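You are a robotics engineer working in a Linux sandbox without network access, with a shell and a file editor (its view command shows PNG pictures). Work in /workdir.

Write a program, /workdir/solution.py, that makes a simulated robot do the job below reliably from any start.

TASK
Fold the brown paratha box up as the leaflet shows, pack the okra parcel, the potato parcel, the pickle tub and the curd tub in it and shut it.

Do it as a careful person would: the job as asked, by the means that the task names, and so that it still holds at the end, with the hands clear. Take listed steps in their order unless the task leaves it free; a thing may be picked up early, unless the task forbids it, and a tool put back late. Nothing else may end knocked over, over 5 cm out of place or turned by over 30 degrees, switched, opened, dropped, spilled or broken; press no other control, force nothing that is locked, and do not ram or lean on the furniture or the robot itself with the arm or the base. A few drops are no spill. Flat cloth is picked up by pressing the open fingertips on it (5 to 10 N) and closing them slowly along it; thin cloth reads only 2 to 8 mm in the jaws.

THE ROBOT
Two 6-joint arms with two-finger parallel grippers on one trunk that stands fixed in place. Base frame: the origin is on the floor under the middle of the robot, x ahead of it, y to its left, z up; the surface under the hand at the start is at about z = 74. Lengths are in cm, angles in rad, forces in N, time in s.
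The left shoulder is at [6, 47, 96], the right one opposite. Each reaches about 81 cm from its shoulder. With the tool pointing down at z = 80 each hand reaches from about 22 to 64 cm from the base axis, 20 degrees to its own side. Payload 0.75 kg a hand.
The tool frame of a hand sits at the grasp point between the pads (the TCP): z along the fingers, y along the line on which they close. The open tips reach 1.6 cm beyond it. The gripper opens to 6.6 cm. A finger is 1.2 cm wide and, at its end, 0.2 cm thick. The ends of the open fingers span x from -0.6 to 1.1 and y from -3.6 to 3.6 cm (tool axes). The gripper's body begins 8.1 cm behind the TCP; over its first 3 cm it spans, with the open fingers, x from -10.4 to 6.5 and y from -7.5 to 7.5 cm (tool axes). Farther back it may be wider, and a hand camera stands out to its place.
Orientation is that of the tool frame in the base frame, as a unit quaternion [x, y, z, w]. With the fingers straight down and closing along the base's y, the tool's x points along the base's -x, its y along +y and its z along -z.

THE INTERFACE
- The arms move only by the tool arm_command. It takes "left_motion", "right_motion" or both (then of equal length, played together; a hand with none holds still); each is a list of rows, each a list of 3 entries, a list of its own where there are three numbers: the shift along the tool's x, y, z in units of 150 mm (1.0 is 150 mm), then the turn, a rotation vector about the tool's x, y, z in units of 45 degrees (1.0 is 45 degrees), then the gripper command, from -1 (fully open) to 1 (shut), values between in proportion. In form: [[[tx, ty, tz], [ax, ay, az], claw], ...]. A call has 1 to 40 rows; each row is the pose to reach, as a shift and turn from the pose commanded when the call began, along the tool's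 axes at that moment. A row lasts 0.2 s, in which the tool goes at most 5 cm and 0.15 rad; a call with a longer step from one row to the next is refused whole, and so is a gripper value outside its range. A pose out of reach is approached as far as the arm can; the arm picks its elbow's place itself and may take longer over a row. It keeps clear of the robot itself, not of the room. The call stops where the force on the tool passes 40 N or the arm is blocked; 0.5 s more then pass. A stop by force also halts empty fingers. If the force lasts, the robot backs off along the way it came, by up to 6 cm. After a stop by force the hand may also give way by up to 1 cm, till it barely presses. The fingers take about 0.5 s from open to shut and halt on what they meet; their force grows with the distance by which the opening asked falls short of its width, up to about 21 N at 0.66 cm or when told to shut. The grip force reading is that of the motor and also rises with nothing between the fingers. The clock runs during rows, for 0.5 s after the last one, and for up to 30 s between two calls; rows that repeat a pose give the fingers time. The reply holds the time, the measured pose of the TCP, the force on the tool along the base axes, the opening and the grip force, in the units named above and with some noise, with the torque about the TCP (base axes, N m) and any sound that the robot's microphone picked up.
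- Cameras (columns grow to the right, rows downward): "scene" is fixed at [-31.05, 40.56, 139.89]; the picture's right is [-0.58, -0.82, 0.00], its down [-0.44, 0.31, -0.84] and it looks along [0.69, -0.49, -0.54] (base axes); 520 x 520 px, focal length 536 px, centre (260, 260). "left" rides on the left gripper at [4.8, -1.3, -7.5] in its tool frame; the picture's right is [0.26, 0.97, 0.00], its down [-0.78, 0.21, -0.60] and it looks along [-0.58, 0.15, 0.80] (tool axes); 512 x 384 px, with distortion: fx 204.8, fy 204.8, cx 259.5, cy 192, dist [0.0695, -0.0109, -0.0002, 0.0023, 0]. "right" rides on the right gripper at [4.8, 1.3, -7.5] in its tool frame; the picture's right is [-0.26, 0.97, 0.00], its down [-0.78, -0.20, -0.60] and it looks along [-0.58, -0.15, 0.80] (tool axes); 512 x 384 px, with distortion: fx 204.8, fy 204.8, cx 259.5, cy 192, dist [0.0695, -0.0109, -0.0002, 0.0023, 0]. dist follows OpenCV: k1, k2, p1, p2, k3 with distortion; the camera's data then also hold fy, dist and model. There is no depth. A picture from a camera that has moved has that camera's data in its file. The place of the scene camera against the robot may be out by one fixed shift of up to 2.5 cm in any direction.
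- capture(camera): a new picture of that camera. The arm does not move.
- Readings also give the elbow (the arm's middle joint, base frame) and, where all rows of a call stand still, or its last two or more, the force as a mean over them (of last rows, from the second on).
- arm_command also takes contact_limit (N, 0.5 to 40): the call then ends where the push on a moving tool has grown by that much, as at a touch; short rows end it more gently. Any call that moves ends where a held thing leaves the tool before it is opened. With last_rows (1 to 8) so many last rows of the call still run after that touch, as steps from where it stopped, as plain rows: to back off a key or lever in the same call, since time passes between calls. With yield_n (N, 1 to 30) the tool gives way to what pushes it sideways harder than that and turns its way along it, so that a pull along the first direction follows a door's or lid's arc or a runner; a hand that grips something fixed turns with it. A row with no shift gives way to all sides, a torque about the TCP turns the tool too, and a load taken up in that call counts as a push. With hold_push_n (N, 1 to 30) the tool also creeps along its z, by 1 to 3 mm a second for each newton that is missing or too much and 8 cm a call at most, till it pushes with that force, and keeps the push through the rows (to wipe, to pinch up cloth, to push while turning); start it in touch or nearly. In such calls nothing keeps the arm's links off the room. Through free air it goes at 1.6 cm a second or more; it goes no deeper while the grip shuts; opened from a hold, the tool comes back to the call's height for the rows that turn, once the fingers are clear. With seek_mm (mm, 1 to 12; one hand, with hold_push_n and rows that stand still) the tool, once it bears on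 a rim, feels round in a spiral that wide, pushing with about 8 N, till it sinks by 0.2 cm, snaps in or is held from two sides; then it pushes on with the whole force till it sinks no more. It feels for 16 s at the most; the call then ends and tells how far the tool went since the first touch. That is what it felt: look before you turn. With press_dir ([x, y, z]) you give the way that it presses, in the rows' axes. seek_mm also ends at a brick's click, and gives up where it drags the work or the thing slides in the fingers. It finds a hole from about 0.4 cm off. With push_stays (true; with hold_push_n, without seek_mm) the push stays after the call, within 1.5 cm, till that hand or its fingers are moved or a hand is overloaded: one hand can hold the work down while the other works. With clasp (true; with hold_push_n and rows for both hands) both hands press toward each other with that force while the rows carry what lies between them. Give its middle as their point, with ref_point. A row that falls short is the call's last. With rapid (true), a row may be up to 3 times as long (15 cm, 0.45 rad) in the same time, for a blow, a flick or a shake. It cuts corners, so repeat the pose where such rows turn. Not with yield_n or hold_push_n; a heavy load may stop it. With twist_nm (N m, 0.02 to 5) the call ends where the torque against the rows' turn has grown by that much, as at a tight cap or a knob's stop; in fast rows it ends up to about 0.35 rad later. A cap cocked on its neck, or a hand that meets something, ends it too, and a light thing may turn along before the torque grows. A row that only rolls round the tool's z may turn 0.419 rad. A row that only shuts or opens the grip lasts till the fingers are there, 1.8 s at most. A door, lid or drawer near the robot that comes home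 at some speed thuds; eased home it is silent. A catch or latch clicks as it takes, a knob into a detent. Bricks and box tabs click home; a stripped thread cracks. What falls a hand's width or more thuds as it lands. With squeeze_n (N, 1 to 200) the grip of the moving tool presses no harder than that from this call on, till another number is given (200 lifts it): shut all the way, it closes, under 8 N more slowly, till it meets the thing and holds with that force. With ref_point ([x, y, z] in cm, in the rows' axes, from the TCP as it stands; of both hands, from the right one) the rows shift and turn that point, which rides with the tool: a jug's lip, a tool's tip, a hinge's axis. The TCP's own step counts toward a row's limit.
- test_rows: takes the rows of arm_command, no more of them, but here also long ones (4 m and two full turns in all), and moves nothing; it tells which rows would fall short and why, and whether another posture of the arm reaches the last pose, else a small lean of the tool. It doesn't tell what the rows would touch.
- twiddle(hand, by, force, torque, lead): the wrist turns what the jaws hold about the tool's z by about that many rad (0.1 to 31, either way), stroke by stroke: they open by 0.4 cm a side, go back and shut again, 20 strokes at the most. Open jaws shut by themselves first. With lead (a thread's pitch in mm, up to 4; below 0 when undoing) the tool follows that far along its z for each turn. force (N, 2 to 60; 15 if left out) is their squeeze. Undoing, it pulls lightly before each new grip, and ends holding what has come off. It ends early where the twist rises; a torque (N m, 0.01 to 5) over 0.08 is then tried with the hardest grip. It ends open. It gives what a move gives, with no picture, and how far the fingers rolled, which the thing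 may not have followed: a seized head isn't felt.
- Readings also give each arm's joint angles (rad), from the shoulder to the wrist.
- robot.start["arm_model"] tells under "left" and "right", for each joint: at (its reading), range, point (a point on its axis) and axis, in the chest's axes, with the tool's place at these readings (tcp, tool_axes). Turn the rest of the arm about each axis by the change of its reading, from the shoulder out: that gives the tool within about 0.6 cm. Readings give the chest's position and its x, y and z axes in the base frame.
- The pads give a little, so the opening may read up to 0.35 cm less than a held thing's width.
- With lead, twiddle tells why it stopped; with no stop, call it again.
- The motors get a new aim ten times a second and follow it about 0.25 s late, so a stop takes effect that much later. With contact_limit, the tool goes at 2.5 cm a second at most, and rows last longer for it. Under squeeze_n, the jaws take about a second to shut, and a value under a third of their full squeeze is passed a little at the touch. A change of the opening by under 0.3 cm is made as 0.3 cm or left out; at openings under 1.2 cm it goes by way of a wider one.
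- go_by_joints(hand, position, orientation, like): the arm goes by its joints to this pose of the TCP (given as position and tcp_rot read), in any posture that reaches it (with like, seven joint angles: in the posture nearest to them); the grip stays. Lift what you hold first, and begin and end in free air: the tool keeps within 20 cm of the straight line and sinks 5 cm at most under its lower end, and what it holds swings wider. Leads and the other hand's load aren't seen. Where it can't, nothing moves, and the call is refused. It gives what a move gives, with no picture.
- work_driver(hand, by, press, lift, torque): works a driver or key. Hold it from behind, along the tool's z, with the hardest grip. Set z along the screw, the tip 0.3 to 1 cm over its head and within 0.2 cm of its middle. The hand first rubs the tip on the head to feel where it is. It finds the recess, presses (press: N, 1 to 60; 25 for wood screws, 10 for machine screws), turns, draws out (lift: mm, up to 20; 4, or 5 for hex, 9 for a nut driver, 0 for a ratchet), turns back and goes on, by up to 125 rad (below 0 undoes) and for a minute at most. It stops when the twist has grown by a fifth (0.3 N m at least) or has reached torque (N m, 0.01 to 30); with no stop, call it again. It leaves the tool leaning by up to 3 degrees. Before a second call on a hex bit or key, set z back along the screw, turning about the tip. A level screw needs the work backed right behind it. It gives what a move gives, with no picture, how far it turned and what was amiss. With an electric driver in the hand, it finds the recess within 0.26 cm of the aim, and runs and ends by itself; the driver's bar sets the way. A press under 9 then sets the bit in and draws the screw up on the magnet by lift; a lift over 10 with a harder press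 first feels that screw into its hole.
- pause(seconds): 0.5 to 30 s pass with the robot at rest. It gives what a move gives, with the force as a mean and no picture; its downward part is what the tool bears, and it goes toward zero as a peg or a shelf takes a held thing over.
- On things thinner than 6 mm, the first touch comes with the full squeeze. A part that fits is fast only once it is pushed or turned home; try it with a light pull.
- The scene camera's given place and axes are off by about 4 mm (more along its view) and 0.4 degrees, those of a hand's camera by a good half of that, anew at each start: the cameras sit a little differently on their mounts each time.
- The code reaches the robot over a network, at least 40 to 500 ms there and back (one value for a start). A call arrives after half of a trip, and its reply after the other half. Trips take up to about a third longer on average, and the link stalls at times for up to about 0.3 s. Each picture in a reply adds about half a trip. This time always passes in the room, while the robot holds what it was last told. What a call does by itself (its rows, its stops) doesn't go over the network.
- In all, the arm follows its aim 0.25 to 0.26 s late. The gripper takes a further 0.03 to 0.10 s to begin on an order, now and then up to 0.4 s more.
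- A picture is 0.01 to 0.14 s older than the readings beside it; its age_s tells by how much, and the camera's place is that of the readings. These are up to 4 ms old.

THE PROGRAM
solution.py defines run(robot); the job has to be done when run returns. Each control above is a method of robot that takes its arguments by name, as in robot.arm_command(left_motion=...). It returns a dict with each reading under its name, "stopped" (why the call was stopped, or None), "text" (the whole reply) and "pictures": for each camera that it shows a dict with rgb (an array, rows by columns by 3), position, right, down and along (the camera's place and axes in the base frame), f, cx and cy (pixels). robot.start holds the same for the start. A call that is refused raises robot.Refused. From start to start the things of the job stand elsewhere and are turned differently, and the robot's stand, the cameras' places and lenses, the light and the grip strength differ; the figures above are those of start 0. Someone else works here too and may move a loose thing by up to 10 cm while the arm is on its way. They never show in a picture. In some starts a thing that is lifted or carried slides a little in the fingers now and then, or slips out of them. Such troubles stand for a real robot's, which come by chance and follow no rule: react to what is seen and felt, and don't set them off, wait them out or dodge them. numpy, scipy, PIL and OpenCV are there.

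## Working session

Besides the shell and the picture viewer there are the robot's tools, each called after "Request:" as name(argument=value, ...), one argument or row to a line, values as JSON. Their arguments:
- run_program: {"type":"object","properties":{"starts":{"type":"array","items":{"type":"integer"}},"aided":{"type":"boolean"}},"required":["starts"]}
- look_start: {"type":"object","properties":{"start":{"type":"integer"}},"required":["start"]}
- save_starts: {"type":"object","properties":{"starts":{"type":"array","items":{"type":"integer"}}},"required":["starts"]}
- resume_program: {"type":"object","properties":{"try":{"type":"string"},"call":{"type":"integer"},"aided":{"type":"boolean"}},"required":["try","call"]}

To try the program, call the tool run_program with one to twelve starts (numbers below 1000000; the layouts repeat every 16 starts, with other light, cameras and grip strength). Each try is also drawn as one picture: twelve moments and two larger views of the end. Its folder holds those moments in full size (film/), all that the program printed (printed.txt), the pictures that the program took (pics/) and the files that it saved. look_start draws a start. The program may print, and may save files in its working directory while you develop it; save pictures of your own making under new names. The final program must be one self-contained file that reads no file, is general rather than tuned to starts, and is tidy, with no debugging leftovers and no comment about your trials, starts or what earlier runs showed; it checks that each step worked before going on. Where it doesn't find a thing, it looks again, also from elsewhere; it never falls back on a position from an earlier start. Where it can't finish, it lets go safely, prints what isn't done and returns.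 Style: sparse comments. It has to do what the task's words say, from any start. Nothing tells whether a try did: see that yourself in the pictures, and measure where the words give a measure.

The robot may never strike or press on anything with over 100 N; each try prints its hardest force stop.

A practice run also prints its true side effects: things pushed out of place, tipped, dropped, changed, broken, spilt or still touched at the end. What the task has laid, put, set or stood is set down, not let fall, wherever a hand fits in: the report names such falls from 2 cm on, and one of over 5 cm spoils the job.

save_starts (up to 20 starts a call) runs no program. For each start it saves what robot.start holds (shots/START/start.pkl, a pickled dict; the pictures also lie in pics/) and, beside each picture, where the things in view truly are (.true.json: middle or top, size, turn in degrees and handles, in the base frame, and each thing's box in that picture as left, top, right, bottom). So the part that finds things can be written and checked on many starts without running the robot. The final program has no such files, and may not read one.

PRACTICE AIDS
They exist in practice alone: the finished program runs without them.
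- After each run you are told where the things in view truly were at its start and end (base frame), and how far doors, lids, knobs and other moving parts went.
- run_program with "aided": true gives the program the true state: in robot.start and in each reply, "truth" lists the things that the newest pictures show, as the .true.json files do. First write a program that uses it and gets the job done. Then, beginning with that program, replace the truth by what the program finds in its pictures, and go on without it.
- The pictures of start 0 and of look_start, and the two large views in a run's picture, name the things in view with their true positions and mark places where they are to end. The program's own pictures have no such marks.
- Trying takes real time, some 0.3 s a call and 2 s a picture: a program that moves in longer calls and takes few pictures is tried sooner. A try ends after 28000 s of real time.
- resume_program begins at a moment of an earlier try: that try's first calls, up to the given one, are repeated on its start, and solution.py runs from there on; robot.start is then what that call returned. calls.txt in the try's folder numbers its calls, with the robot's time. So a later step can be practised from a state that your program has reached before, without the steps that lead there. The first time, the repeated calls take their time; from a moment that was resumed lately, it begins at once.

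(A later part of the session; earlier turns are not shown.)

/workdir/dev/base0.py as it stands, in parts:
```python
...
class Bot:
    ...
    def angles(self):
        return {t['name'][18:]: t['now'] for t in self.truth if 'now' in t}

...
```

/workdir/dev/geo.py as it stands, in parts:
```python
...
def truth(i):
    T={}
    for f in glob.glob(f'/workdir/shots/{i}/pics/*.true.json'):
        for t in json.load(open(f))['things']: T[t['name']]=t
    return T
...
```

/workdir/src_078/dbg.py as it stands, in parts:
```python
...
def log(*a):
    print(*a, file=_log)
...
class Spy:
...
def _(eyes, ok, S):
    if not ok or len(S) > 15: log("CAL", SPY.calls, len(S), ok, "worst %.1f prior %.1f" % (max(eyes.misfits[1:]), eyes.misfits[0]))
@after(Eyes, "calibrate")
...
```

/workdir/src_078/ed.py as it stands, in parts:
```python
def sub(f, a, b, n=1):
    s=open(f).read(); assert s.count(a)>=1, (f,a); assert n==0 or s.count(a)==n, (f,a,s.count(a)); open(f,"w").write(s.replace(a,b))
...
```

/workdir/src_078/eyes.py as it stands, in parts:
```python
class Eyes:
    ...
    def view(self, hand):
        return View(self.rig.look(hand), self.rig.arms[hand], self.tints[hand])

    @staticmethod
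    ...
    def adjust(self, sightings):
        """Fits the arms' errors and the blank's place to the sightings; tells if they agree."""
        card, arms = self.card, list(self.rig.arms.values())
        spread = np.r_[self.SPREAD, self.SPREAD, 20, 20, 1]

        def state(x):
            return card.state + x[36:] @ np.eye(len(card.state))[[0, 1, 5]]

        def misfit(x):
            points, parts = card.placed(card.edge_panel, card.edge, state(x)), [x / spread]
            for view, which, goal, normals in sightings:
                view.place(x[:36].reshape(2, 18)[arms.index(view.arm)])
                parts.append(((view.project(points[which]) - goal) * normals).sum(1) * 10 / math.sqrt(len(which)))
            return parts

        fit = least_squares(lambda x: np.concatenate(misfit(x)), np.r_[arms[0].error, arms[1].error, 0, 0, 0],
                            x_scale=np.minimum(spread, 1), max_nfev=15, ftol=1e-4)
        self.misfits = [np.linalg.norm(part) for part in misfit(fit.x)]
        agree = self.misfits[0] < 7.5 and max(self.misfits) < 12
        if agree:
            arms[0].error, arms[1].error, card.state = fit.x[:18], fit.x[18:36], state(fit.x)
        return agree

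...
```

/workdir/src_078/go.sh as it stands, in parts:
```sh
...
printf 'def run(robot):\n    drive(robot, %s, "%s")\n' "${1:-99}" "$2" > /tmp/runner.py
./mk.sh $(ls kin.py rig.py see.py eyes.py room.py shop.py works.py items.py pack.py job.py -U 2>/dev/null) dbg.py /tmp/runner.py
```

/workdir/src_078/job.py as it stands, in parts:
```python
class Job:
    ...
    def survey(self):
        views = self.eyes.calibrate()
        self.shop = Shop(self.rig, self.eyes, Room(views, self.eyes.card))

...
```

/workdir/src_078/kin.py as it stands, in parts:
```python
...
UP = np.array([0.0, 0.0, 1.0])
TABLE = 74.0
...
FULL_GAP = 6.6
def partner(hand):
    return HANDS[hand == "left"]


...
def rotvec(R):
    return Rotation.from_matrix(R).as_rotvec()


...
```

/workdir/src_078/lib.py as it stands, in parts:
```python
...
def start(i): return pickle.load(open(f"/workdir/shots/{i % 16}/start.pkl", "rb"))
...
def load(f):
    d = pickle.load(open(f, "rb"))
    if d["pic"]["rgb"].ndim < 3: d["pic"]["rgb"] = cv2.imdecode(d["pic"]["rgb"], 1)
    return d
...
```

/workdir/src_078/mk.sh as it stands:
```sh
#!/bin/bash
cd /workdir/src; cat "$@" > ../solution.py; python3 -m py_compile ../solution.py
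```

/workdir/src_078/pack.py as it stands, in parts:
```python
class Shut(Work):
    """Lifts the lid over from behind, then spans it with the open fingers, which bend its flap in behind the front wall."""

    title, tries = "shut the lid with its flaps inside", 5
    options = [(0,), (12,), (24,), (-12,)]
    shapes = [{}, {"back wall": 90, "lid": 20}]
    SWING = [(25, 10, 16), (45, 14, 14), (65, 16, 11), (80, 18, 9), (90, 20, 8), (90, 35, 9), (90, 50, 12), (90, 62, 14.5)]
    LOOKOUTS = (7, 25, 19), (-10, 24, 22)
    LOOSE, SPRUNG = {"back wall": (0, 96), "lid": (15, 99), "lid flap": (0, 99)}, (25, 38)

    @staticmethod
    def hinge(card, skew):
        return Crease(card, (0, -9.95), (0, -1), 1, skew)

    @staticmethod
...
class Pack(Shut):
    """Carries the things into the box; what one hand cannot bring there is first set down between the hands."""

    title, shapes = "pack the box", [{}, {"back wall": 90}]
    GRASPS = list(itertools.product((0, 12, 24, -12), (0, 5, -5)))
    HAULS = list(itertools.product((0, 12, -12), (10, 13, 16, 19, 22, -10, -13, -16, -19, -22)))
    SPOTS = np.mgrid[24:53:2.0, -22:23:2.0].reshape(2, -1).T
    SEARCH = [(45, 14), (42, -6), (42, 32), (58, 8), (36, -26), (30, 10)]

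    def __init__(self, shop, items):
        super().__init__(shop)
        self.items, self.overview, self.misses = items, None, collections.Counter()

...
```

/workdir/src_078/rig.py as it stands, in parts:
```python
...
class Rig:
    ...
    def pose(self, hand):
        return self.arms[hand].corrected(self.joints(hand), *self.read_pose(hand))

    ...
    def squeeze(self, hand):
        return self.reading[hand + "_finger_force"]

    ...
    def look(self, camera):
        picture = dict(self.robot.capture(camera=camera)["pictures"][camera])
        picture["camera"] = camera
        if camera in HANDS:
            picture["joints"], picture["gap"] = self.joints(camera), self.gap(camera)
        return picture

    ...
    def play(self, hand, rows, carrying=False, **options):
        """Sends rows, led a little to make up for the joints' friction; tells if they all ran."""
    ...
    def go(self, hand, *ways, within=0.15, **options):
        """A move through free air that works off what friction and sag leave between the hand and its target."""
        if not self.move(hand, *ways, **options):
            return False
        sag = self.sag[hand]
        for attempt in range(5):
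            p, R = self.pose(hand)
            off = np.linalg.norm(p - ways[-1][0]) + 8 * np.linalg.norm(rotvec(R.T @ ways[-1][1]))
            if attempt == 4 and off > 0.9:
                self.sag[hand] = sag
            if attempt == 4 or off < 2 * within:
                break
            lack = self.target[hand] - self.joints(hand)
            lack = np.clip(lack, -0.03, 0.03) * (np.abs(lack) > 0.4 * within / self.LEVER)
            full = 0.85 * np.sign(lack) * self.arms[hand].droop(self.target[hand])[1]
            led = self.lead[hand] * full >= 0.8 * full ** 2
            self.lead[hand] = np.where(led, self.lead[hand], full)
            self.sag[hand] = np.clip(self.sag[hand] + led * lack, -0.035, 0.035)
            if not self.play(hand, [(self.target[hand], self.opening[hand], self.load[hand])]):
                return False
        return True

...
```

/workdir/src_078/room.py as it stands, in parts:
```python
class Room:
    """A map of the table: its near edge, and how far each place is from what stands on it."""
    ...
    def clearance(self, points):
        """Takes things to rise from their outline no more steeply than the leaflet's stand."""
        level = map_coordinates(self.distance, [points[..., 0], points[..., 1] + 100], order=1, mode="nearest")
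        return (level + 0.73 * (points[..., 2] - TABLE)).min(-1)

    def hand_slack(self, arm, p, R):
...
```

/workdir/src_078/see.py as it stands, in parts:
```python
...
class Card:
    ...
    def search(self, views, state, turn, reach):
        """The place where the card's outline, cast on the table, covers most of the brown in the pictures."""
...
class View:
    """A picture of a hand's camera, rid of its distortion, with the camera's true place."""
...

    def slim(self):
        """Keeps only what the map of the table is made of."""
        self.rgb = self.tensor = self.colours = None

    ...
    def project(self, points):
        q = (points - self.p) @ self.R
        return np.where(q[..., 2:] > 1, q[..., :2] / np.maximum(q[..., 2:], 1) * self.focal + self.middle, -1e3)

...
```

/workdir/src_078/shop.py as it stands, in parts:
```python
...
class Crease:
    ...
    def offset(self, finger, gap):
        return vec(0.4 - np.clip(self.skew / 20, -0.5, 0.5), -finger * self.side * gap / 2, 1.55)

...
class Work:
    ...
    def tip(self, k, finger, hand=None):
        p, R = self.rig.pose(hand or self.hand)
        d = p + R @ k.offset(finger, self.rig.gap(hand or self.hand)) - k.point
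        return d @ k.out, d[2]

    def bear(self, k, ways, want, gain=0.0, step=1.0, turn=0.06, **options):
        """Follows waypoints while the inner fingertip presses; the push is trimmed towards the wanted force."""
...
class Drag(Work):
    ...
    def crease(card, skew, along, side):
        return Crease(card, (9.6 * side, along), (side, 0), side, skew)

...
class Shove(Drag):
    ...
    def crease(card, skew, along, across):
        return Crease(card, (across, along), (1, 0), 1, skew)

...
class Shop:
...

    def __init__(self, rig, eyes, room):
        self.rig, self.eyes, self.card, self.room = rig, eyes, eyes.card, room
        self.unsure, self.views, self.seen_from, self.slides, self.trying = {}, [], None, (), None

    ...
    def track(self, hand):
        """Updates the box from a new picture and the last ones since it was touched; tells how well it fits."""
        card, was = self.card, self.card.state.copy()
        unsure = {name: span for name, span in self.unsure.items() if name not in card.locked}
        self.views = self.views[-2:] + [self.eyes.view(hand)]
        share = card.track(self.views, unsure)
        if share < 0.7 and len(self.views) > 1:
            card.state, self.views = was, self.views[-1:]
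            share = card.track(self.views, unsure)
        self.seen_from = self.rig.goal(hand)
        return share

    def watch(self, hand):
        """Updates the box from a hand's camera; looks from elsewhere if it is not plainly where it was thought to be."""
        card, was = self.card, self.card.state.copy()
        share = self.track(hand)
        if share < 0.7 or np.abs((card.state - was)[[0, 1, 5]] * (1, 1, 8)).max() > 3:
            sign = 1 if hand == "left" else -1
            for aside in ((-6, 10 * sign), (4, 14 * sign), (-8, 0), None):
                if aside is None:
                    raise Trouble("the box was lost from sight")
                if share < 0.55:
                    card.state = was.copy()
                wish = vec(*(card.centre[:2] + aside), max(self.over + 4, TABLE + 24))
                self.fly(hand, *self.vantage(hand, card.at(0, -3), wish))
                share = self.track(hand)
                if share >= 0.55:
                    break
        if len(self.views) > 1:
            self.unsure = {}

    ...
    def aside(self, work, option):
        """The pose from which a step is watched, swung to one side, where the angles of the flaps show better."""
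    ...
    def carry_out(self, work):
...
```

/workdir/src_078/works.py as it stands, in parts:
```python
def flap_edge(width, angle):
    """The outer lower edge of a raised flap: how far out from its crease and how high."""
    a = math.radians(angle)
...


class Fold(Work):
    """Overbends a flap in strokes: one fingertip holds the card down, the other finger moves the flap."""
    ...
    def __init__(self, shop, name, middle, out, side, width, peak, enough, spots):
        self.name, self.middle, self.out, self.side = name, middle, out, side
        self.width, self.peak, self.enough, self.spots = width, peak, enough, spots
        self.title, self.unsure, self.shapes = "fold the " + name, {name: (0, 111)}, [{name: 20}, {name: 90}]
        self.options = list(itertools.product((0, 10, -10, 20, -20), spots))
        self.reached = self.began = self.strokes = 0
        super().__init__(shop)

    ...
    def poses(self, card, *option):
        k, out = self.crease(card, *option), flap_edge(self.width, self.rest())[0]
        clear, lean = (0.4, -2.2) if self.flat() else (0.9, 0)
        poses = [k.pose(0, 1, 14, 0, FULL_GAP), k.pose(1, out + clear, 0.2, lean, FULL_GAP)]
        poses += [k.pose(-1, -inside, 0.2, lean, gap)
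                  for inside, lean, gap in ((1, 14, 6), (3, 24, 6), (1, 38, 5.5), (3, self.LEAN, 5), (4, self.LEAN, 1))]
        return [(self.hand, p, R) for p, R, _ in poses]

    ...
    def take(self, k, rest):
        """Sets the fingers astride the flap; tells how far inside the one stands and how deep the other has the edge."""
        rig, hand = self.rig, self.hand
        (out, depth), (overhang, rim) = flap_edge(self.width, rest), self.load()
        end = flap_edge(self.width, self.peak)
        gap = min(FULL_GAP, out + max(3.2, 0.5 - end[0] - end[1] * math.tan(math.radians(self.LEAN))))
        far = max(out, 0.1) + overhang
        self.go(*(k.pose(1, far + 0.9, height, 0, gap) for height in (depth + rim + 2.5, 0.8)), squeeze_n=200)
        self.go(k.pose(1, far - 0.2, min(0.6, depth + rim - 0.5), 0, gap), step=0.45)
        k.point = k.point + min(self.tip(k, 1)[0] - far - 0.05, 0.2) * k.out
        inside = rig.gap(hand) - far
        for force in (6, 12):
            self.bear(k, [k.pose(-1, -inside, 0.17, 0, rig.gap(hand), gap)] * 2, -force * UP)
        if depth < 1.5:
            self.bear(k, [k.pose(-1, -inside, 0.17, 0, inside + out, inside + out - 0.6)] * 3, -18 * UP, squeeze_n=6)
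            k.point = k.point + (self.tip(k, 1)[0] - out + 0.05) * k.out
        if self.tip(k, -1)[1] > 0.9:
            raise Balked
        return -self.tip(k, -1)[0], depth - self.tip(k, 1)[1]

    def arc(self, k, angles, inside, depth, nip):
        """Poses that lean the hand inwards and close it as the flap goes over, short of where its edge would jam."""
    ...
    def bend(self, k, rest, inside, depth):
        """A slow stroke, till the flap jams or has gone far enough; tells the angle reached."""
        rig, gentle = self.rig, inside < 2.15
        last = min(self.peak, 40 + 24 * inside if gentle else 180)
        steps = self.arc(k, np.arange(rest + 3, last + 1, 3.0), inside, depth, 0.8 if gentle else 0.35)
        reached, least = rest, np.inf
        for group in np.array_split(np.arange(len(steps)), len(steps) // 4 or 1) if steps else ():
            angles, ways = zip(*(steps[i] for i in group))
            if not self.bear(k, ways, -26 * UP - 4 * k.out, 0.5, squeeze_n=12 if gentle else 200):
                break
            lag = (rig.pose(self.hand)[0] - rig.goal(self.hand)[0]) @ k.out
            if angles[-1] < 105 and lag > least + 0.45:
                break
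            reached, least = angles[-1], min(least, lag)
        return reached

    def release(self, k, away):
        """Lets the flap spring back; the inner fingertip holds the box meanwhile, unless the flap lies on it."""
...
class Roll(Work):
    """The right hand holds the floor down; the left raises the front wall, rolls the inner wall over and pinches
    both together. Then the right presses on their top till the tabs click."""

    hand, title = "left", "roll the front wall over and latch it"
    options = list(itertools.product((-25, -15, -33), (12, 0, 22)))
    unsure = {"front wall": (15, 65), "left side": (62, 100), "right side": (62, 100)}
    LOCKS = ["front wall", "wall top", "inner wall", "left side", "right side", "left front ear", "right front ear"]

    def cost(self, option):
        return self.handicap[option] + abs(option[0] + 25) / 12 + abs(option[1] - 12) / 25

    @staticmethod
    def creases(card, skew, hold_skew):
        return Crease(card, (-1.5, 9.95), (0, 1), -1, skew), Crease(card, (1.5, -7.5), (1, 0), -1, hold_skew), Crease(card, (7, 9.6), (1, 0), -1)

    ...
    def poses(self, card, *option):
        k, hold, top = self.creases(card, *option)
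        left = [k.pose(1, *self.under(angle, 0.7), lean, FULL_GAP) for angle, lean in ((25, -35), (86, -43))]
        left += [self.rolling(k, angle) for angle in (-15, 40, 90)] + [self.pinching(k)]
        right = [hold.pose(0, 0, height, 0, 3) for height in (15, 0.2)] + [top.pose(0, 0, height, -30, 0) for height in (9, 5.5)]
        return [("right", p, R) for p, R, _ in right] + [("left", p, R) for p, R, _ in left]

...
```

```bash
cd /workdir/src; ls -t probes | head -8; cat probes/$(ls -t probes | head -1); cat smoke_probe.py; ./lg.py 78 60 612 626 rlw | cut -c1-130
```

```text
hook2.py
hook.py
body.py
pick2.py
pick1.py

import json
def lifted():
    b = SPY.truth.get("brown paratha box", {})
    now = lambda n: abs(SPY.truth.get(n, {}).get("now", 0))
    return max(10 * (b.get("centre", (0, 0, 74.1))[2] - 74.1), b.get("tilt", 0) or 0, now("back wall"), now("lid"))
def trial(w, rnd, out_file):
    rig, hand, card = w.rig, w.hand, w.card
    if "brown paratha box" in SPY.truth: card.state[[0, 1, 5]] = true_state(card)[[0, 1, 5]]
    for _ in range(120):
        panel, s, skew = rnd.choice(("lid", "floor")), w.s, rnd.choice((0, 0, 10, -10, 20, -20))
        k = Crease(card, (-2.5 * s, -22 if panel == "lid" else -4), (s, 0), s, skew)
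        if min(w.shop.room.hand_slack(rig.arms[hand], *k.pose(-1, 0, 0.2, l, g)[:2]) for l, g in ((-10, 6.6), (48, 4), (48, 6.6))) > 0.8: break
    else: return False
    L, X = rnd.choice([(l, l) for l in (36, 38, 40, 42, 43, 44, 45, 46)] + [(48, 20), (48, 30), (48, 38), (48, 42)])
    g = rnd.choice((1.2, 4.2, 6.4))
    rec = dict(call=SPY.calls, panel=panel, s=s, skew=skew, L=L, X=X, g=g); w.trim = np.zeros(3)
    if hand in rig.adrift or np.linalg.norm(rig.goal(hand)[0] - k.point) > 9 or np.linalg.norm(rotvec(rig.goal(hand)[1].T @ k.pose(-1, 0, 0, 25, g)[1])) > 1.2: w.shop.fly(hand, *k.pose(-1, 0, 3, 25, g))
    w.move(k.pose(-1, 0, 2.5, 25, g), k.pose(-1, 0, 0.5, 25, g), turn=0.14, squeeze_n=200)
    def lean():
        f = rig.pose(hand)[1][:, 2]; return math.degrees(math.atan2(f @ k.out, -f[2]))
    ok = w.bear(k, [k.pose(-1, 0, 0.17, 25, g)] * 2, -12 * UP)
    ok = ok and w.bear(k, [k.pose(-1, 0, 0.17, L, g)] * 2, -25 * UP - 3 * k.out)
    rec.update(lean=lean(), F=rig.force(hand)[2])
    along = w.tip(k, -1)[0]
    if X != L: ok = ok and w.bear(k, [k.pose(-1, along, 0.17, X, g)], -14 * UP, turn=0.09)
    rig.move(hand, k.pose(-1, along, 1.0, X, g), k.pose(-1, along, 2.6, X, g))
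    rec.update(ok=ok, up=lifted(), lean2=lean())
    if rec["up"] > 1.5:
        rig.move(hand, k.pose(-1, along, 2.6, 30, g)); rec["up30"] = lifted()
        if lifted() > 1.5: rig.move(hand, k.pose(-1, along, 2.6, 15, g)); rec["up15"] = lifted()
        if lifted() > 1.5: rig.move(hand, k.pose(-1, along, 2.6, 0, g)); rec["up0"] = lifted()
        for n in range(3):
            if lifted() < 1.5: break
            rig.move(hand, k.pose(-1, along, 0.6, 0, 4.2))
            rig.move(hand, *[k.pose(1, along + 4.2, 0.17, -l, 4.2) for l in (0, 4, 8, 12, 16)], push=-(8 + 6 * n) * UP, at=k.offset(1, 4.2))
            rig.move(hand, k.pose(1, along + 4.2, 2.6, -10, 4.2))
            rec["strip"] = n + 1
        rec["after"] = lifted()
    print(json.dumps(rec, default=float), file=out_file)
    return rec.get("after", 0) < 1.5

def run(robot):
    global SPY
    SPY = Spy(robot); job = SPY.job = Job(SPY)
    job.survey(); shop, rig = job.shop, job.rig
    rnd = random.Random(int(1000 * robot.start["right_position"][0]))
    rig.park("left", shop.over)
    w = Work(shop); w.s = -1
    out_file = open("hooks.txt", "w", buffering=1)
    bad, t0 = 0, rig.reading["time"]
    while rig.reading["time"] < t0 + 230 and bad < 6:
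        try:
            if not trial(w, rnd, out_file): bad += 1; w.s = -w.s
        except Balked:
            shop.withdraw()
    log("END")
"""smoke_probe.py probe.py : runs a probe's run() on the command-following bot"""
import sys
src = open("t11.py").read().split("for i in map(int")[0]
exec(src)
import random, types
_ac = Bot.arm_command
def ac(s, **kw):
    t = s.r["time"]; r = _ac(s, **kw); r["time"] = t + 0.5 + 0.2 * len(kw.get("left_motion") or kw["right_motion"]); return r
Bot.arm_command = ac
i = 0; B = Bot(i)
def survey(J):
    room=Room.__new__(Room); room.edge,room.distance,J.eyes.card.state,err=pickle.load(open(f'/tmp/room{i}.pkl','rb'))
    for h in HANDS: J.rig.arms[h].error=err[h]; J.rig.give_up(h)
    J.shop=Shop(J.rig,J.eyes,room)
Job.survey = survey
B.truth = {}
Spy = lambda r: r
log = print
os.chdir("/tmp")
exec(open("/workdir/src/" + sys.argv[1]).read())
run(B); print(B.calls, B.rows, B.pics)
612 r5 -11.2,-26.1,2.3 e-0.1,0.1,0.2 F1,-0,2 g6.49/0  | 36.9,-27.5 20 
613 r1 -11.4,-26.0,1.9 e-0.3,0.2,-0.2 F-2,3,2 g6.49/0  | 36.9,-27.5 20 
614 r1 -11.1,-26.2,2.0 e-0.1,-0.0,-0.2 F-1,2,-1 g6.49/0  | 36.9,-27.5 20 
615 r1 -11.0,-26.1,2.0 e0.0,0.0,-0.1 F-0,1,-3 g6.49/0  | 36.9,-27.5 20 
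616 r1 -11.0,-26.1,2.0 e0.0,-0.0,-0.1 F0,-0,-3 g6.49/0  | 36.9,-27.5 20 
617 r2 -11.2,-26.0,1.5 e-0.1,0.1,-0.1 F-1,1,4 g6.46/0  | 36.9,-27.5 20 
618 r2 -11.2,-26.0,1.5 e-0.1,0.1,-0.1 F2,-1,15 g6.43/0  | 36.9,-27.5 20 
619 r1 -11.3,-26.0,1.5 e-0.2,0.1,-0.2 F-3,1,19 g6.49/0  | 36.9,-27.5 20 
620 r1 -11.3,-26.0,1.5 e-0.2,0.1,-0.1 F-1,1,18 g6.49/1  | 36.9,-27.5 20 
621 r3 -10.9,-26.0,1.5 e0.0,0.1,-0.1 F-8,-0,18 g5.88/7  | 36.9,-27.5 20 
622 r7 -10.7,-26.0,1.9 e0.0,0.1,-0.1 F-7,1,18 g5.85/7  | 36.9,-27.5 20 rlw=10
TAKE 622 right lid wing rest 0 inside 1.4 depth 0.00 skew 0 pick sq 6.7
623 r8 -8.8,-26.0,2.7 e0.3,0.1,-0.4 F-0,-1,20 g4.59/0  | 36.9,-27.5 20 
BEND 623 to 20
624 r6 -9.5,-26.0,3.3 e0.1,0.1,-0.1 F5,-2,12 g6.39/0  | 36.9,-27.5 20 
625 r16 0.9,-26.0,15.7 e0.0,0.1,0.1 F-6,2,-2 g6.53/0  | 36.9,-27.5 20 
SEE 626 r1 share 1.00 [ 37.12 -27.62] 20 err [ 0.22 -0.12] -0.5 ls=90/89 rlw=3/0
```

```bash
cd /workdir/src; cat ed.py; PYTHONPATH=.:$PYTHONPATH python3 - <<'EOF'
from ed import *
sub("works.py", """        self.reached = self.began = self.strokes = 0
""", """        self.stance = max(3.2, 0.5 - flap_edge(width, peak) @ (1, math.tan(math.radians(self.LEAN))))
        self.reached = self.began = self.strokes = 0
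""")
sub("works.py", "(3, self.LEAN, 5), (4, self.LEAN, 1))]", "(3, self.LEAN, 5), (self.stance + 0.4, self.LEAN, 1))]")
sub("works.py", """        end = flap_edge(self.width, self.peak)
        gap = min(FULL_GAP, out + max(3.2, 0.5 - end[0] - end[1] * math.tan(math.radians(self.LEAN))))
        far = max(out, 0.1) + overhang
""", """        gap, far = min(FULL_GAP, out + self.stance), max(out, 0.1) + overhang
""")
sub("works.py", """            reached, least = angles[-1], min(least, lag)
        return reached
""", """            reached, least = angles[-1], min(least, lag)
        return min(reached, 120 + 12 * inside)
""")
sub("works.py", '"""A slow stroke, till the flap jams or has gone far enough; tells the angle reached."""', '"""A slow stroke, till the flap jams or has gone far enough; tells the angle reached, which the inner finger bounds."""')
sub("works.py", """    unsure = {"front wall": (15, 65), "left side": (62, 100), "right side": (62, 100)}
""", """    shapes, unsure = [{}, {"front wall": 10}], {"front wall": (15, 65), "left side": (62, 100), "right side": (62, 100)}
""")
sub("works.py", "for angle, lean in ((25, -35), (86, -43))]", "for angle, lean in ((18, -35), (86, -43))]")
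sub("room.py", '''"""Takes things to rise from their outline no more steeply than the leaflet's stand."""''', '''"""Above the tray's rim, takes things to rise from their outline no more steeply than the leaflet's stand."""''')
sub("room.py", """        return (level + 0.73 * (points[..., 2] - TABLE)).min(-1)
""", """        height = points[..., 2] - TABLE
        return (level + 0.73 * np.clip(3 * (height - 1.3), 0, height)).min(-1)
""")
sub("see.py", """    def slim(self):
""", """    def overlook(self, points):
        \"\"\"What stands within the outline of these points may hide card.\"\"\"
        pixels = self.project(points)
        if pixels.min() > -1e3:
            outline = cv2.fillConvexPoly(np.zeros_like(self.evidence), cv2.convexHull(np.int32(pixels)), 1)
            self.evidence = np.maximum(self.evidence, outline - 1)

    def slim(self):
""")
sub("eyes.py", """        return View(self.rig.look(hand), self.rig.arms[hand], self.tints[hand])
""", """        view, (p, R) = View(self.rig.look(hand), self.rig.arms[hand], self.tints[hand]), self.rig.pose(partner(hand))
        view.overlook(p + Room.HAND @ R.T)
        return view
""")
sub("eyes.py", """        self.misfits = [np.linalg.norm(part) for part in misfit(fit.x)]
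        agree = self.misfits[0] < 7.5 and max(self.misfits) < 12
""", """        misfits = [np.linalg.norm(part) for part in misfit(fit.x)]
        agree = misfits[0] < 7.5 and max(misfits) < 12
""")
sub("dbg.py", """, "worst %.1f prior %.1f" % (max(eyes.misfits[1:]), eyes.misfits[0]))""", ")")
sub("shop.py", """            card.state, self.views = was, self.views[-1:]
            share = card.track(self.views, unsure)
""", """            card.state, self.views = was.copy(), self.views[-1:]
            share = card.track(self.views, unsure)
        if share < 0.55:
            card.state, self.views = was, []
""")
sub("shop.py", """                if share < 0.55:
                    card.state = was.copy()
                wish""", """                wish""")
sub("rig.py", """        sag = self.sag[hand]
        for attempt in range(5):
            p, R = self.pose(hand)
            off = np.linalg.norm(p - ways[-1][0]) + 8 * np.linalg.norm(rotvec(R.T @ ways[-1][1]))
            if attempt == 4 and off > 0.9:
                self.sag[hand] = sag
            if attempt == 4 or off < 2 * within:
                break
""", """        sag, offs = self.sag[hand], []
        for attempt in range(5):
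            p, R = self.pose(hand)
            offs.append(np.linalg.norm(p - ways[-1][0]) + 8 * np.linalg.norm(rotvec(R.T @ ways[-1][1])))
            if attempt == 4 and offs[-1] > min(0.9, max(0.4, 0.8 * offs[0])):
                self.sag[hand] = sag
            if attempt == 4 or offs[-1] < 2 * within:
                break
""")
sub("pack.py", """    shapes = [{}, {"back wall": 90, "lid": 20}]
""", """    shapes = [{}, {"back wall": 90, "lid": 20}, {"front wall": 0}]  # the last stands for the box sliding forward
""")
sub("pack.py", """    title, shapes = "pack the box", [{}, {"back wall": 90}]
""", """    title = "pack the box"
""")
EOF
grep -n "share < 0\.\|share > 0\.\|share >= \|track(" shop.py works.py pack.py; cat t11.py | head -90; ls /tmp/room*.pkl
```

```text
def sub(f, a, b, n=1):
    s=open(f).read(); assert s.count(a)>=1, (f,a); assert n==0 or s.count(a)==n, (f,a,s.count(a)); open(f,"w").write(s.replace(a,b))
def between(f,a,b,new):
    s=open(f).read(); i=s.index(a); j=s.index(b,i) if b else len(s); open(f,"w").write(s[:i]+new+s[j:])
shop.py:239:    def track(self, hand):
shop.py:244:        share = card.track(self.views, unsure)
shop.py:245:        if share < 0.7 and len(self.views) > 1:
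shop.py:247:            share = card.track(self.views, unsure)
shop.py:248:        if share < 0.55:
shop.py:256:        share = self.track(hand)
shop.py:257:        if share < 0.7 or np.abs((card.state - was)[[0, 1, 5]] * (1, 1, 8)).max() > 3:
shop.py:264:                share = self.track(hand)
shop.py:265:                if share >= 0.55:
works.py:296:        if shop.track("left") < 0.5:
works.py:362:        if self.tip(k, -1, "left")[1] > 0.9 or shop.track("right") < 0.5:
pack.py:51:                share = shop.track("left")
pack.py:52:            if share > 0.5:
pack.py:55:        return share > 0.5
pack.py:281:        seen = len(card.outline_in(view, card.state)[0]) > 120 and card.track([view], {}) > 0.7
"""smoke test with a robot that follows its commands"""
from lib import *
import traceback
class Refused(Exception): pass
class Bot:
    Refused=Refused
    def __init__(s,i):
        s.start=start(i); s.r={k:v for k,v in s.start.items() if k not in("pictures","arm_model")}
        s.arms={h:Arm(h,s.start) for h in HANDS}
        s.q={h:np.array(s.r[h+"_joint angles"])[Arm.USED] for h in HANDS}
        s.calls=s.rows=s.pics=0; s.width={h:0 for h in HANDS}; s.click=0; s.worst=9; s.where=""
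    def arm_command(s,left_motion=None,right_motion=None,**kw):
        h="left" if left_motion else "right"; m=left_motion or right_motion
        assert 1<=len(m)<=40
        a=s.arms[h]; p0,R0=a.forward(s.q[h]); p,R=p0,R0
        for t,w,c in m:
            p1,R1=p0+R0@np.array(t)*15,R0@rot(np.array(w)*math.pi/4)
            assert np.linalg.norm(p1-p)<=5 and np.linalg.norm(rotvec(R.T@R1))<=0.15 and -1<=c<=1 and np.isfinite(t+w).all()
            p,R=p1,R1; s.q[h],spare=a.inverse(p,R,s.q[h])
            lim=min(14*np.minimum(s.q[h]-a.range[:,0],a.range[:,1]-s.q[h]).min(),spare,a.off_trunk(p,R)+0.5)
            if lim<0: print("      LIMIT",s.calls,h,p,"%.1f"%lim,s.q[h],[f.name for f in traceback.extract_stack()[-7:-2]]) if s.where!=s.calls else 0; s.where=s.calls
        q=np.zeros(7); q[Arm.USED]=s.q[h]; s.calls+=1; s.rows+=len(m)
        s.r=dict(s.r,stopped=None,text="heard: click, click" if s.click else ""); s.r[h+"_joint angles"]=list(q); s.r[h+"_position"]=list(p)
        s.r[h+"_finger_gap"]=max(min(3.3-3.39*c,6.6),s.width[h]); s.r[h+"_finger_force"]=9; s.r[h+"_ft_force"]=[0,0,20]
        return s.r
    def go_by_joints(s,hand,position,orientation,like):
        s.q[hand]=np.array(like)[Arm.USED]; s.calls+=1
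        s.r=dict(s.r,stopped=None,text=""); s.r[hand+"_joint angles"]=list(like); s.r[hand+"_position"]=list(position); return s.r
class V:
    def __init__(s): s.clear=s.bare=np.ones((9,9))
    def project(s,p): return p[...,:2]*0+4
    sample=staticmethod(View.sample)
def view(self,hand): B.pics+=1; return V()
Eyes.view=view
Arm.give=lambda *a:np.zeros(6)
Arm.droop=lambda *a:(np.zeros(6),np.zeros(6))
Card.track=lambda self,view,unsure:0.9
def spot(self,view,near,reach):
    t=TRUE[self.name]
    if np.linalg.norm(t[:2]-near[:2])>reach+1: return 0,vec(*near[:3],0)
    return 0.9,vec(*t[:2],near[2],t[3])
Item.spot=spot
Pack.recheck=lambda *a:None
_b=Pack.bring
def bring(self,hand,item,p,R):
    B.width[hand]=B.r[hand+"_finger_gap"]=item.WIDTH; ok=_b(self,hand,item,p,R); B.width[hand]=0
    return ok
Pack.bring=bring
_rc=Pack.recheck
def recheck(self,view): TRUE[self.last[0].name]=self.last[4].copy()
Pack.recheck=recheck
_r=Pack.route
def route(self,item):
    t=time.time(); w=self.last=_r(self,item); print("      route",w[0].name,w[1],w[2],w[3]*(1,1,1,57.3),w[4]*(1,1,1,57.3),"%.1fs"%(time.time()-t)); return w
Pack.route=route
_l=Roll.latch
def latch(self,*a):
    B.click=1; r=_l(self,*a); B.click=0; return r
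Roll.latch=latch
_h=Held.do
def hdo(self,*o): _h(self,*o)
Held.do=hdo
_p=Shop.plan
def plan(self,work):
    t=time.time(); pl=_p(self,work); b,s,m=self.rate(work,self.card.place[None]); room=self.room_for(work.shapes,self.card.place[None])[0]
    if pl or s[0]<0.3 or room<0: print("   ",work.title[-22:],work.options[b[0]],"slack %.1f room %.1f"%(s[0],room),*(("->",np.round(pl[1]*(1,1,57.3)),pl[2]) if pl else ()),"%.1fs"%(time.time()-t))
    return pl
Shop.plan=plan
for i in map(int,sys.argv[1].split(',')):
    B=Bot(i); J=Job(B); room=Room.__new__(Room); room.edge,room.distance,J.eyes.card.state,err=pickle.load(open(f'/tmp/room{i}.pkl','rb'))
    T=load(sorted(glob.glob(f"/workdir/runs/063_start{i}/p*.pkl"))[19])["truth"]
    TRUE={n:vec(*T[n]["centre"][:2],74,math.radians(T[n].get("yaw",0))) for n in [o.name for o in order()]}
    for h in HANDS: J.rig.arms[h].error=err[h]; J.rig.give_up(h)
    J.shop=Shop(J.rig,J.eyes,room); print(i,J.eyes.card.place*(1,1,57.3))
    out=[]
    for s in J.steps[1:]:
        c=B.calls,B.rows,B.pics
        try: s()
        except Exception: traceback.print_exc(limit=-3); break
        out.append("%s %d/%d/%d"%(s.__name__,B.calls-c[0],B.rows-c[1],B.pics-c[2]))
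    print("  ",*out)
/tmp/room0.pkl
/tmp/room13.pkl
/tmp/room2.pkl
/tmp/room3.pkl
/tmp/room4.pkl
/tmp/room5.pkl
/tmp/room7.pkl
/tmp/room8.pkl
```

```bash
cd /workdir/src; PYTHONPATH=.:$PYTHONPATH python3 - <<'EOF'
from ed import *
sub("shop.py", """    def __init__(self, rig, eyes, room):
        self.rig, self.eyes""", """    SEEN = 0.55

    def __init__(self, rig, eyes, room):
        self.rig, self.eyes""")
sub("shop.py", "if share < 0.55:", "if share < self.SEEN:")
sub("shop.py", "if share >= 0.55:", "if share >= self.SEEN:")
sub("works.py", 'shop.track("left") < 0.5:', 'shop.track("left") < shop.SEEN:')
sub("works.py", 'shop.track("right") < 0.5:', 'shop.track("right") < shop.SEEN:')
sub("pack.py", "share > 0.5", "share >= shop.SEEN", 2)
sub("shop.py", """                share = self.track(hand)
                if share >= self.SEEN:
""", """                if self.track(hand) >= self.SEEN:
""")
sub("shop.py", """        share = self.track(hand)
        if share < 0.7 or np.abs""", """        if self.track(hand) < 0.7 or np.abs""")
sub("t11.py", """    T=load(sorted(glob.glob(f"/workdir/runs/063_start{i}/p*.pkl"))[19])["truth"]
""", """    T=pickle.load(open(f'/tmp/truth{i}.pkl','rb'))
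""")
EOF
cat > rooms.py <<'EOF'
from lib import *
import lib, re
sys.modules["sol"]=lib
class Dummy: pass
class U(pickle.Unpickler):
    def find_class(s,m,n):
        if m=="sol": return getattr(lib,n,Dummy)
        return super().find_class(m,n)
def ck(f): return U(open(f,"rb")).load()
if __name__=="__main__":
    done=set()
    for f in sorted(glob.glob("/workdir/runs/*/ck1.pkl"),reverse=True):
        i=int(re.search(r"start(\d+)",f)[1])%16
        if i in done: continue
        try: d,calls,T=ck(f)
        except Exception as e: print(f,e); continue
        if "okra parcel" not in T: continue
        done.add(i); r=d["shop"].room
        pickle.dump((r.edge,r.distance,d["eyes"].card.state,{h:a.error for h,a in d["rig"].arms.items()}),open(f"/tmp/room{i}.pkl","wb"))
        pickle.dump(T,open(f"/tmp/truth{i}.pkl","wb")); print(i,f,end="; ")
EOF
python3 rooms.py; nproc
```

```text
15 /workdir/runs/078_start63/ck1.pkl; 14 /workdir/runs/078_start62/ck1.pkl; 12 /workdir/runs/078_start60/ck1.pkl; 10 /workdir/runs/078_start58/ck1.pkl; 9 /workdir/runs/078_start57/ck1.pkl; 8 /workdir/runs/078_start56/ck1.pkl; 7 /workdir/runs/078_start55/ck1.pkl; 5 /workdir/runs/078_start53/ck1.pkl; 4 /workdir/runs/078_start52/ck1.pkl; 3 /workdir/runs/078_start51/ck1.pkl; 2 /workdir/runs/078_start50/ck1.pkl; 0 /workdir/runs/078_start48/ck1.pkl; 6 /workdir/runs/072_start38/ck1.pkl; 13 /workdir/runs/072_start29/ck1.pkl; 1 /workdir/runs/068_start1/ck1.pkl; 11 /workdir/runs/065_start11/ck1.pkl; 2
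```

```bash
cd /workdir/src; cat > probes/swing.py <<'EOF'

import json
def pick(self, k, rest):
    rig, hand, (out, depth), lean = self.rig, self.hand, flap_edge(self.width, rest), -2.2
    V = self.V = self.rnd.choice(VARIANTS)
    self.go(*(k.pose(1, out + 0.4, height, lean, FULL_GAP) for height in (2.5, 0.45)), within=0.1, squeeze_n=200)
    inside, table = rig.gap(hand) - out - 0.4, np.inf
    for force in (6, 14):
        self.bear(k, [k.pose(-1, -inside, 0.17, lean, rig.gap(hand), FULL_GAP)] * 2, -force * UP)
    for _ in range(9):
        outer, inner = self.tip(k, 1)[1], self.tip(k, -1)[1]
        if inner > 0.9:
            raise Balked
        table = min(table, outer)
        if outer > table + self.HAIR and inner - outer < 0.2:
            break
        lean += max(0.2, 5 * (inner - outer - 0.135 + self.HAIR))
        self.bear(k, [k.pose(-1, -inside, 0.17, lean, rig.gap(hand), FULL_GAP)], -20 * UP)
    inside, push = -self.tip(k, -1)[0], -20 * UP - 6 * k.out
    gap = inside + out
    for _ in range(3):
        self.bear(k, [k.pose(-1, -inside, 0.17, lean, gap, gap - 0.55)] * 3, push, squeeze_n=8)
        gap = rig.gap(hand)
        if rig.squeeze(hand) > 3.5:
            break
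    self.sq = rig.squeeze(hand)
    k.point = k.point + (self.tip(k, 1)[0] - out + 0.05) * k.out
    inside = -self.tip(k, -1)[0]
    lift = [k.pose(-1, -inside, 0.17, lean + more, gap, gap - V["nip"]) for more in (0.4, 0.8, 1.3, 2, 3, 5, 7.5)]
    rows = rig.rows(hand, lift, 1.0, 0.14, -20 * UP - V["in1"] * k.out, k.offset(-1, gap))
    self.mid = None
    if not V["merge"]:
        rig.play(hand, rows, squeeze_n=V["sq"]); rows = ()
        self.mid = SPY.truth.get(self.name, {}).get("now", 0), rig.squeeze(hand)
    angles, ways = zip(*self.arc(k, [*np.arange(rest + 16, 42, 8), 44, 47, 50, 53], inside, depth, V["nip2"]))
    rows = rig.rows(hand, ways, 2, 0.14, -26 * UP - V["in2"] * k.out, k.offset(-1, gap), after=rows)
    rig.play(hand, rows, squeeze_n=V["sq"], carrying=True)
    self.rec = dict(call=SPY.calls, name=self.name, V=V["name"], skew=k.skew, inside=inside, sq=self.sq, mid=self.mid, peak=SPY.truth.get(self.name, {}).get("now", 0), end=rig.squeeze(hand), after=-self.tip(k, -1)[0])
    return inside, depth
VARIANTS = [dict(name="A", merge=False, sq=14, nip=0.8, nip2=0.9, in1=6, in2=4),
            dict(name="B", merge=False, sq=8, nip=0.6, nip2=0.8, in1=10, in2=11),
            dict(name="C", merge=True, sq=13, nip=0.8, nip2=0.9, in1=8, in2=8),
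            dict(name="D", merge=True, sq=8, nip=0.6, nip2=0.8, in1=6, in2=6)]
def do(self, *option):
    k, rest = self.crease(self.card, *option), self.rest()
    self.trim = np.zeros(3)
    pick(self, k, rest)
    self.card[self.name] = max(0, 0.61 * (self.rec["peak"] - 16))
    self.release(k, self.shop.aside(self, option)[1:])
    self.rec["rest"] = SPY.truth.get(self.name, {}).get("now", 0)
    print(json.dumps(self.rec, default=float), file=OUT)
Fold.do = do
Fold.done = lambda self: self.rec["rest"] > 5
Fold.gained = lambda self: True
Fold.tries = 7

def run(robot):
    global SPY, OUT
    SPY = Spy(robot); job = SPY.job = Job(SPY)
    job.survey(); shop, rig = job.shop, job.rig
    rnd = random.Random(int(1000 * robot.start["right_position"][0]))
    OUT = open("swings.txt", "w", buffering=1)
    works = [Fold(shop, "right side", (-9.6, 0), (-1, 0), -1, 5.19, 171, 87, (2, -2, -5, 5)),
             Fold(shop, "right lid wing", (-9.24, -26.5), (-1, 0), -1, 4.52, 174, 88, (0, 2, -2)),
             Fold(shop, "left side", (9.6, 0), (1, 0), 1, 5.19, 171, 87, (2, -2, -5, 5)),
             Fold(shop, "left lid wing", (9.24, -26.5), (1, 0), 1, 4.52, 174, 88, (0, 2, -2)),
             Fold(shop, "lid flap", (0, -34.45), (0, -1), 1, 4.49, 120, 55, (0, 2, -2))]
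    t0 = rig.reading["time"]
    for w in works:
        w.rnd = rnd
        if rig.reading["time"] > t0 + 250: break
        try: shop.carry_out(w)
        except Trouble as e: log("FAIL", SPY.calls, e)
    log("END")
EOF
timeout 200 python3 smoke_probe.py probes/swing.py 2>&1 | tail -5; (python3 t11.py 0,1,2,3,4,5,6,7,8,9,10,11,12,13,14,15 > /tmp/t11.out 2>&1 &); ./mk.sh kin.py rig.py see.py eyes.py room.py shop.py works.py items.py pack.py job.py dbg.py probes/swing.py
```

```text
    fold the lid flap (20, 2) slack -8.7 room -14.0 0.1s
    fold the lid flap (20, 2) slack -8.7 room -14.0 0.1s
FAIL 143 there is no place for the box at which the hands reach to fold the lid flap
END
143 776 31
```

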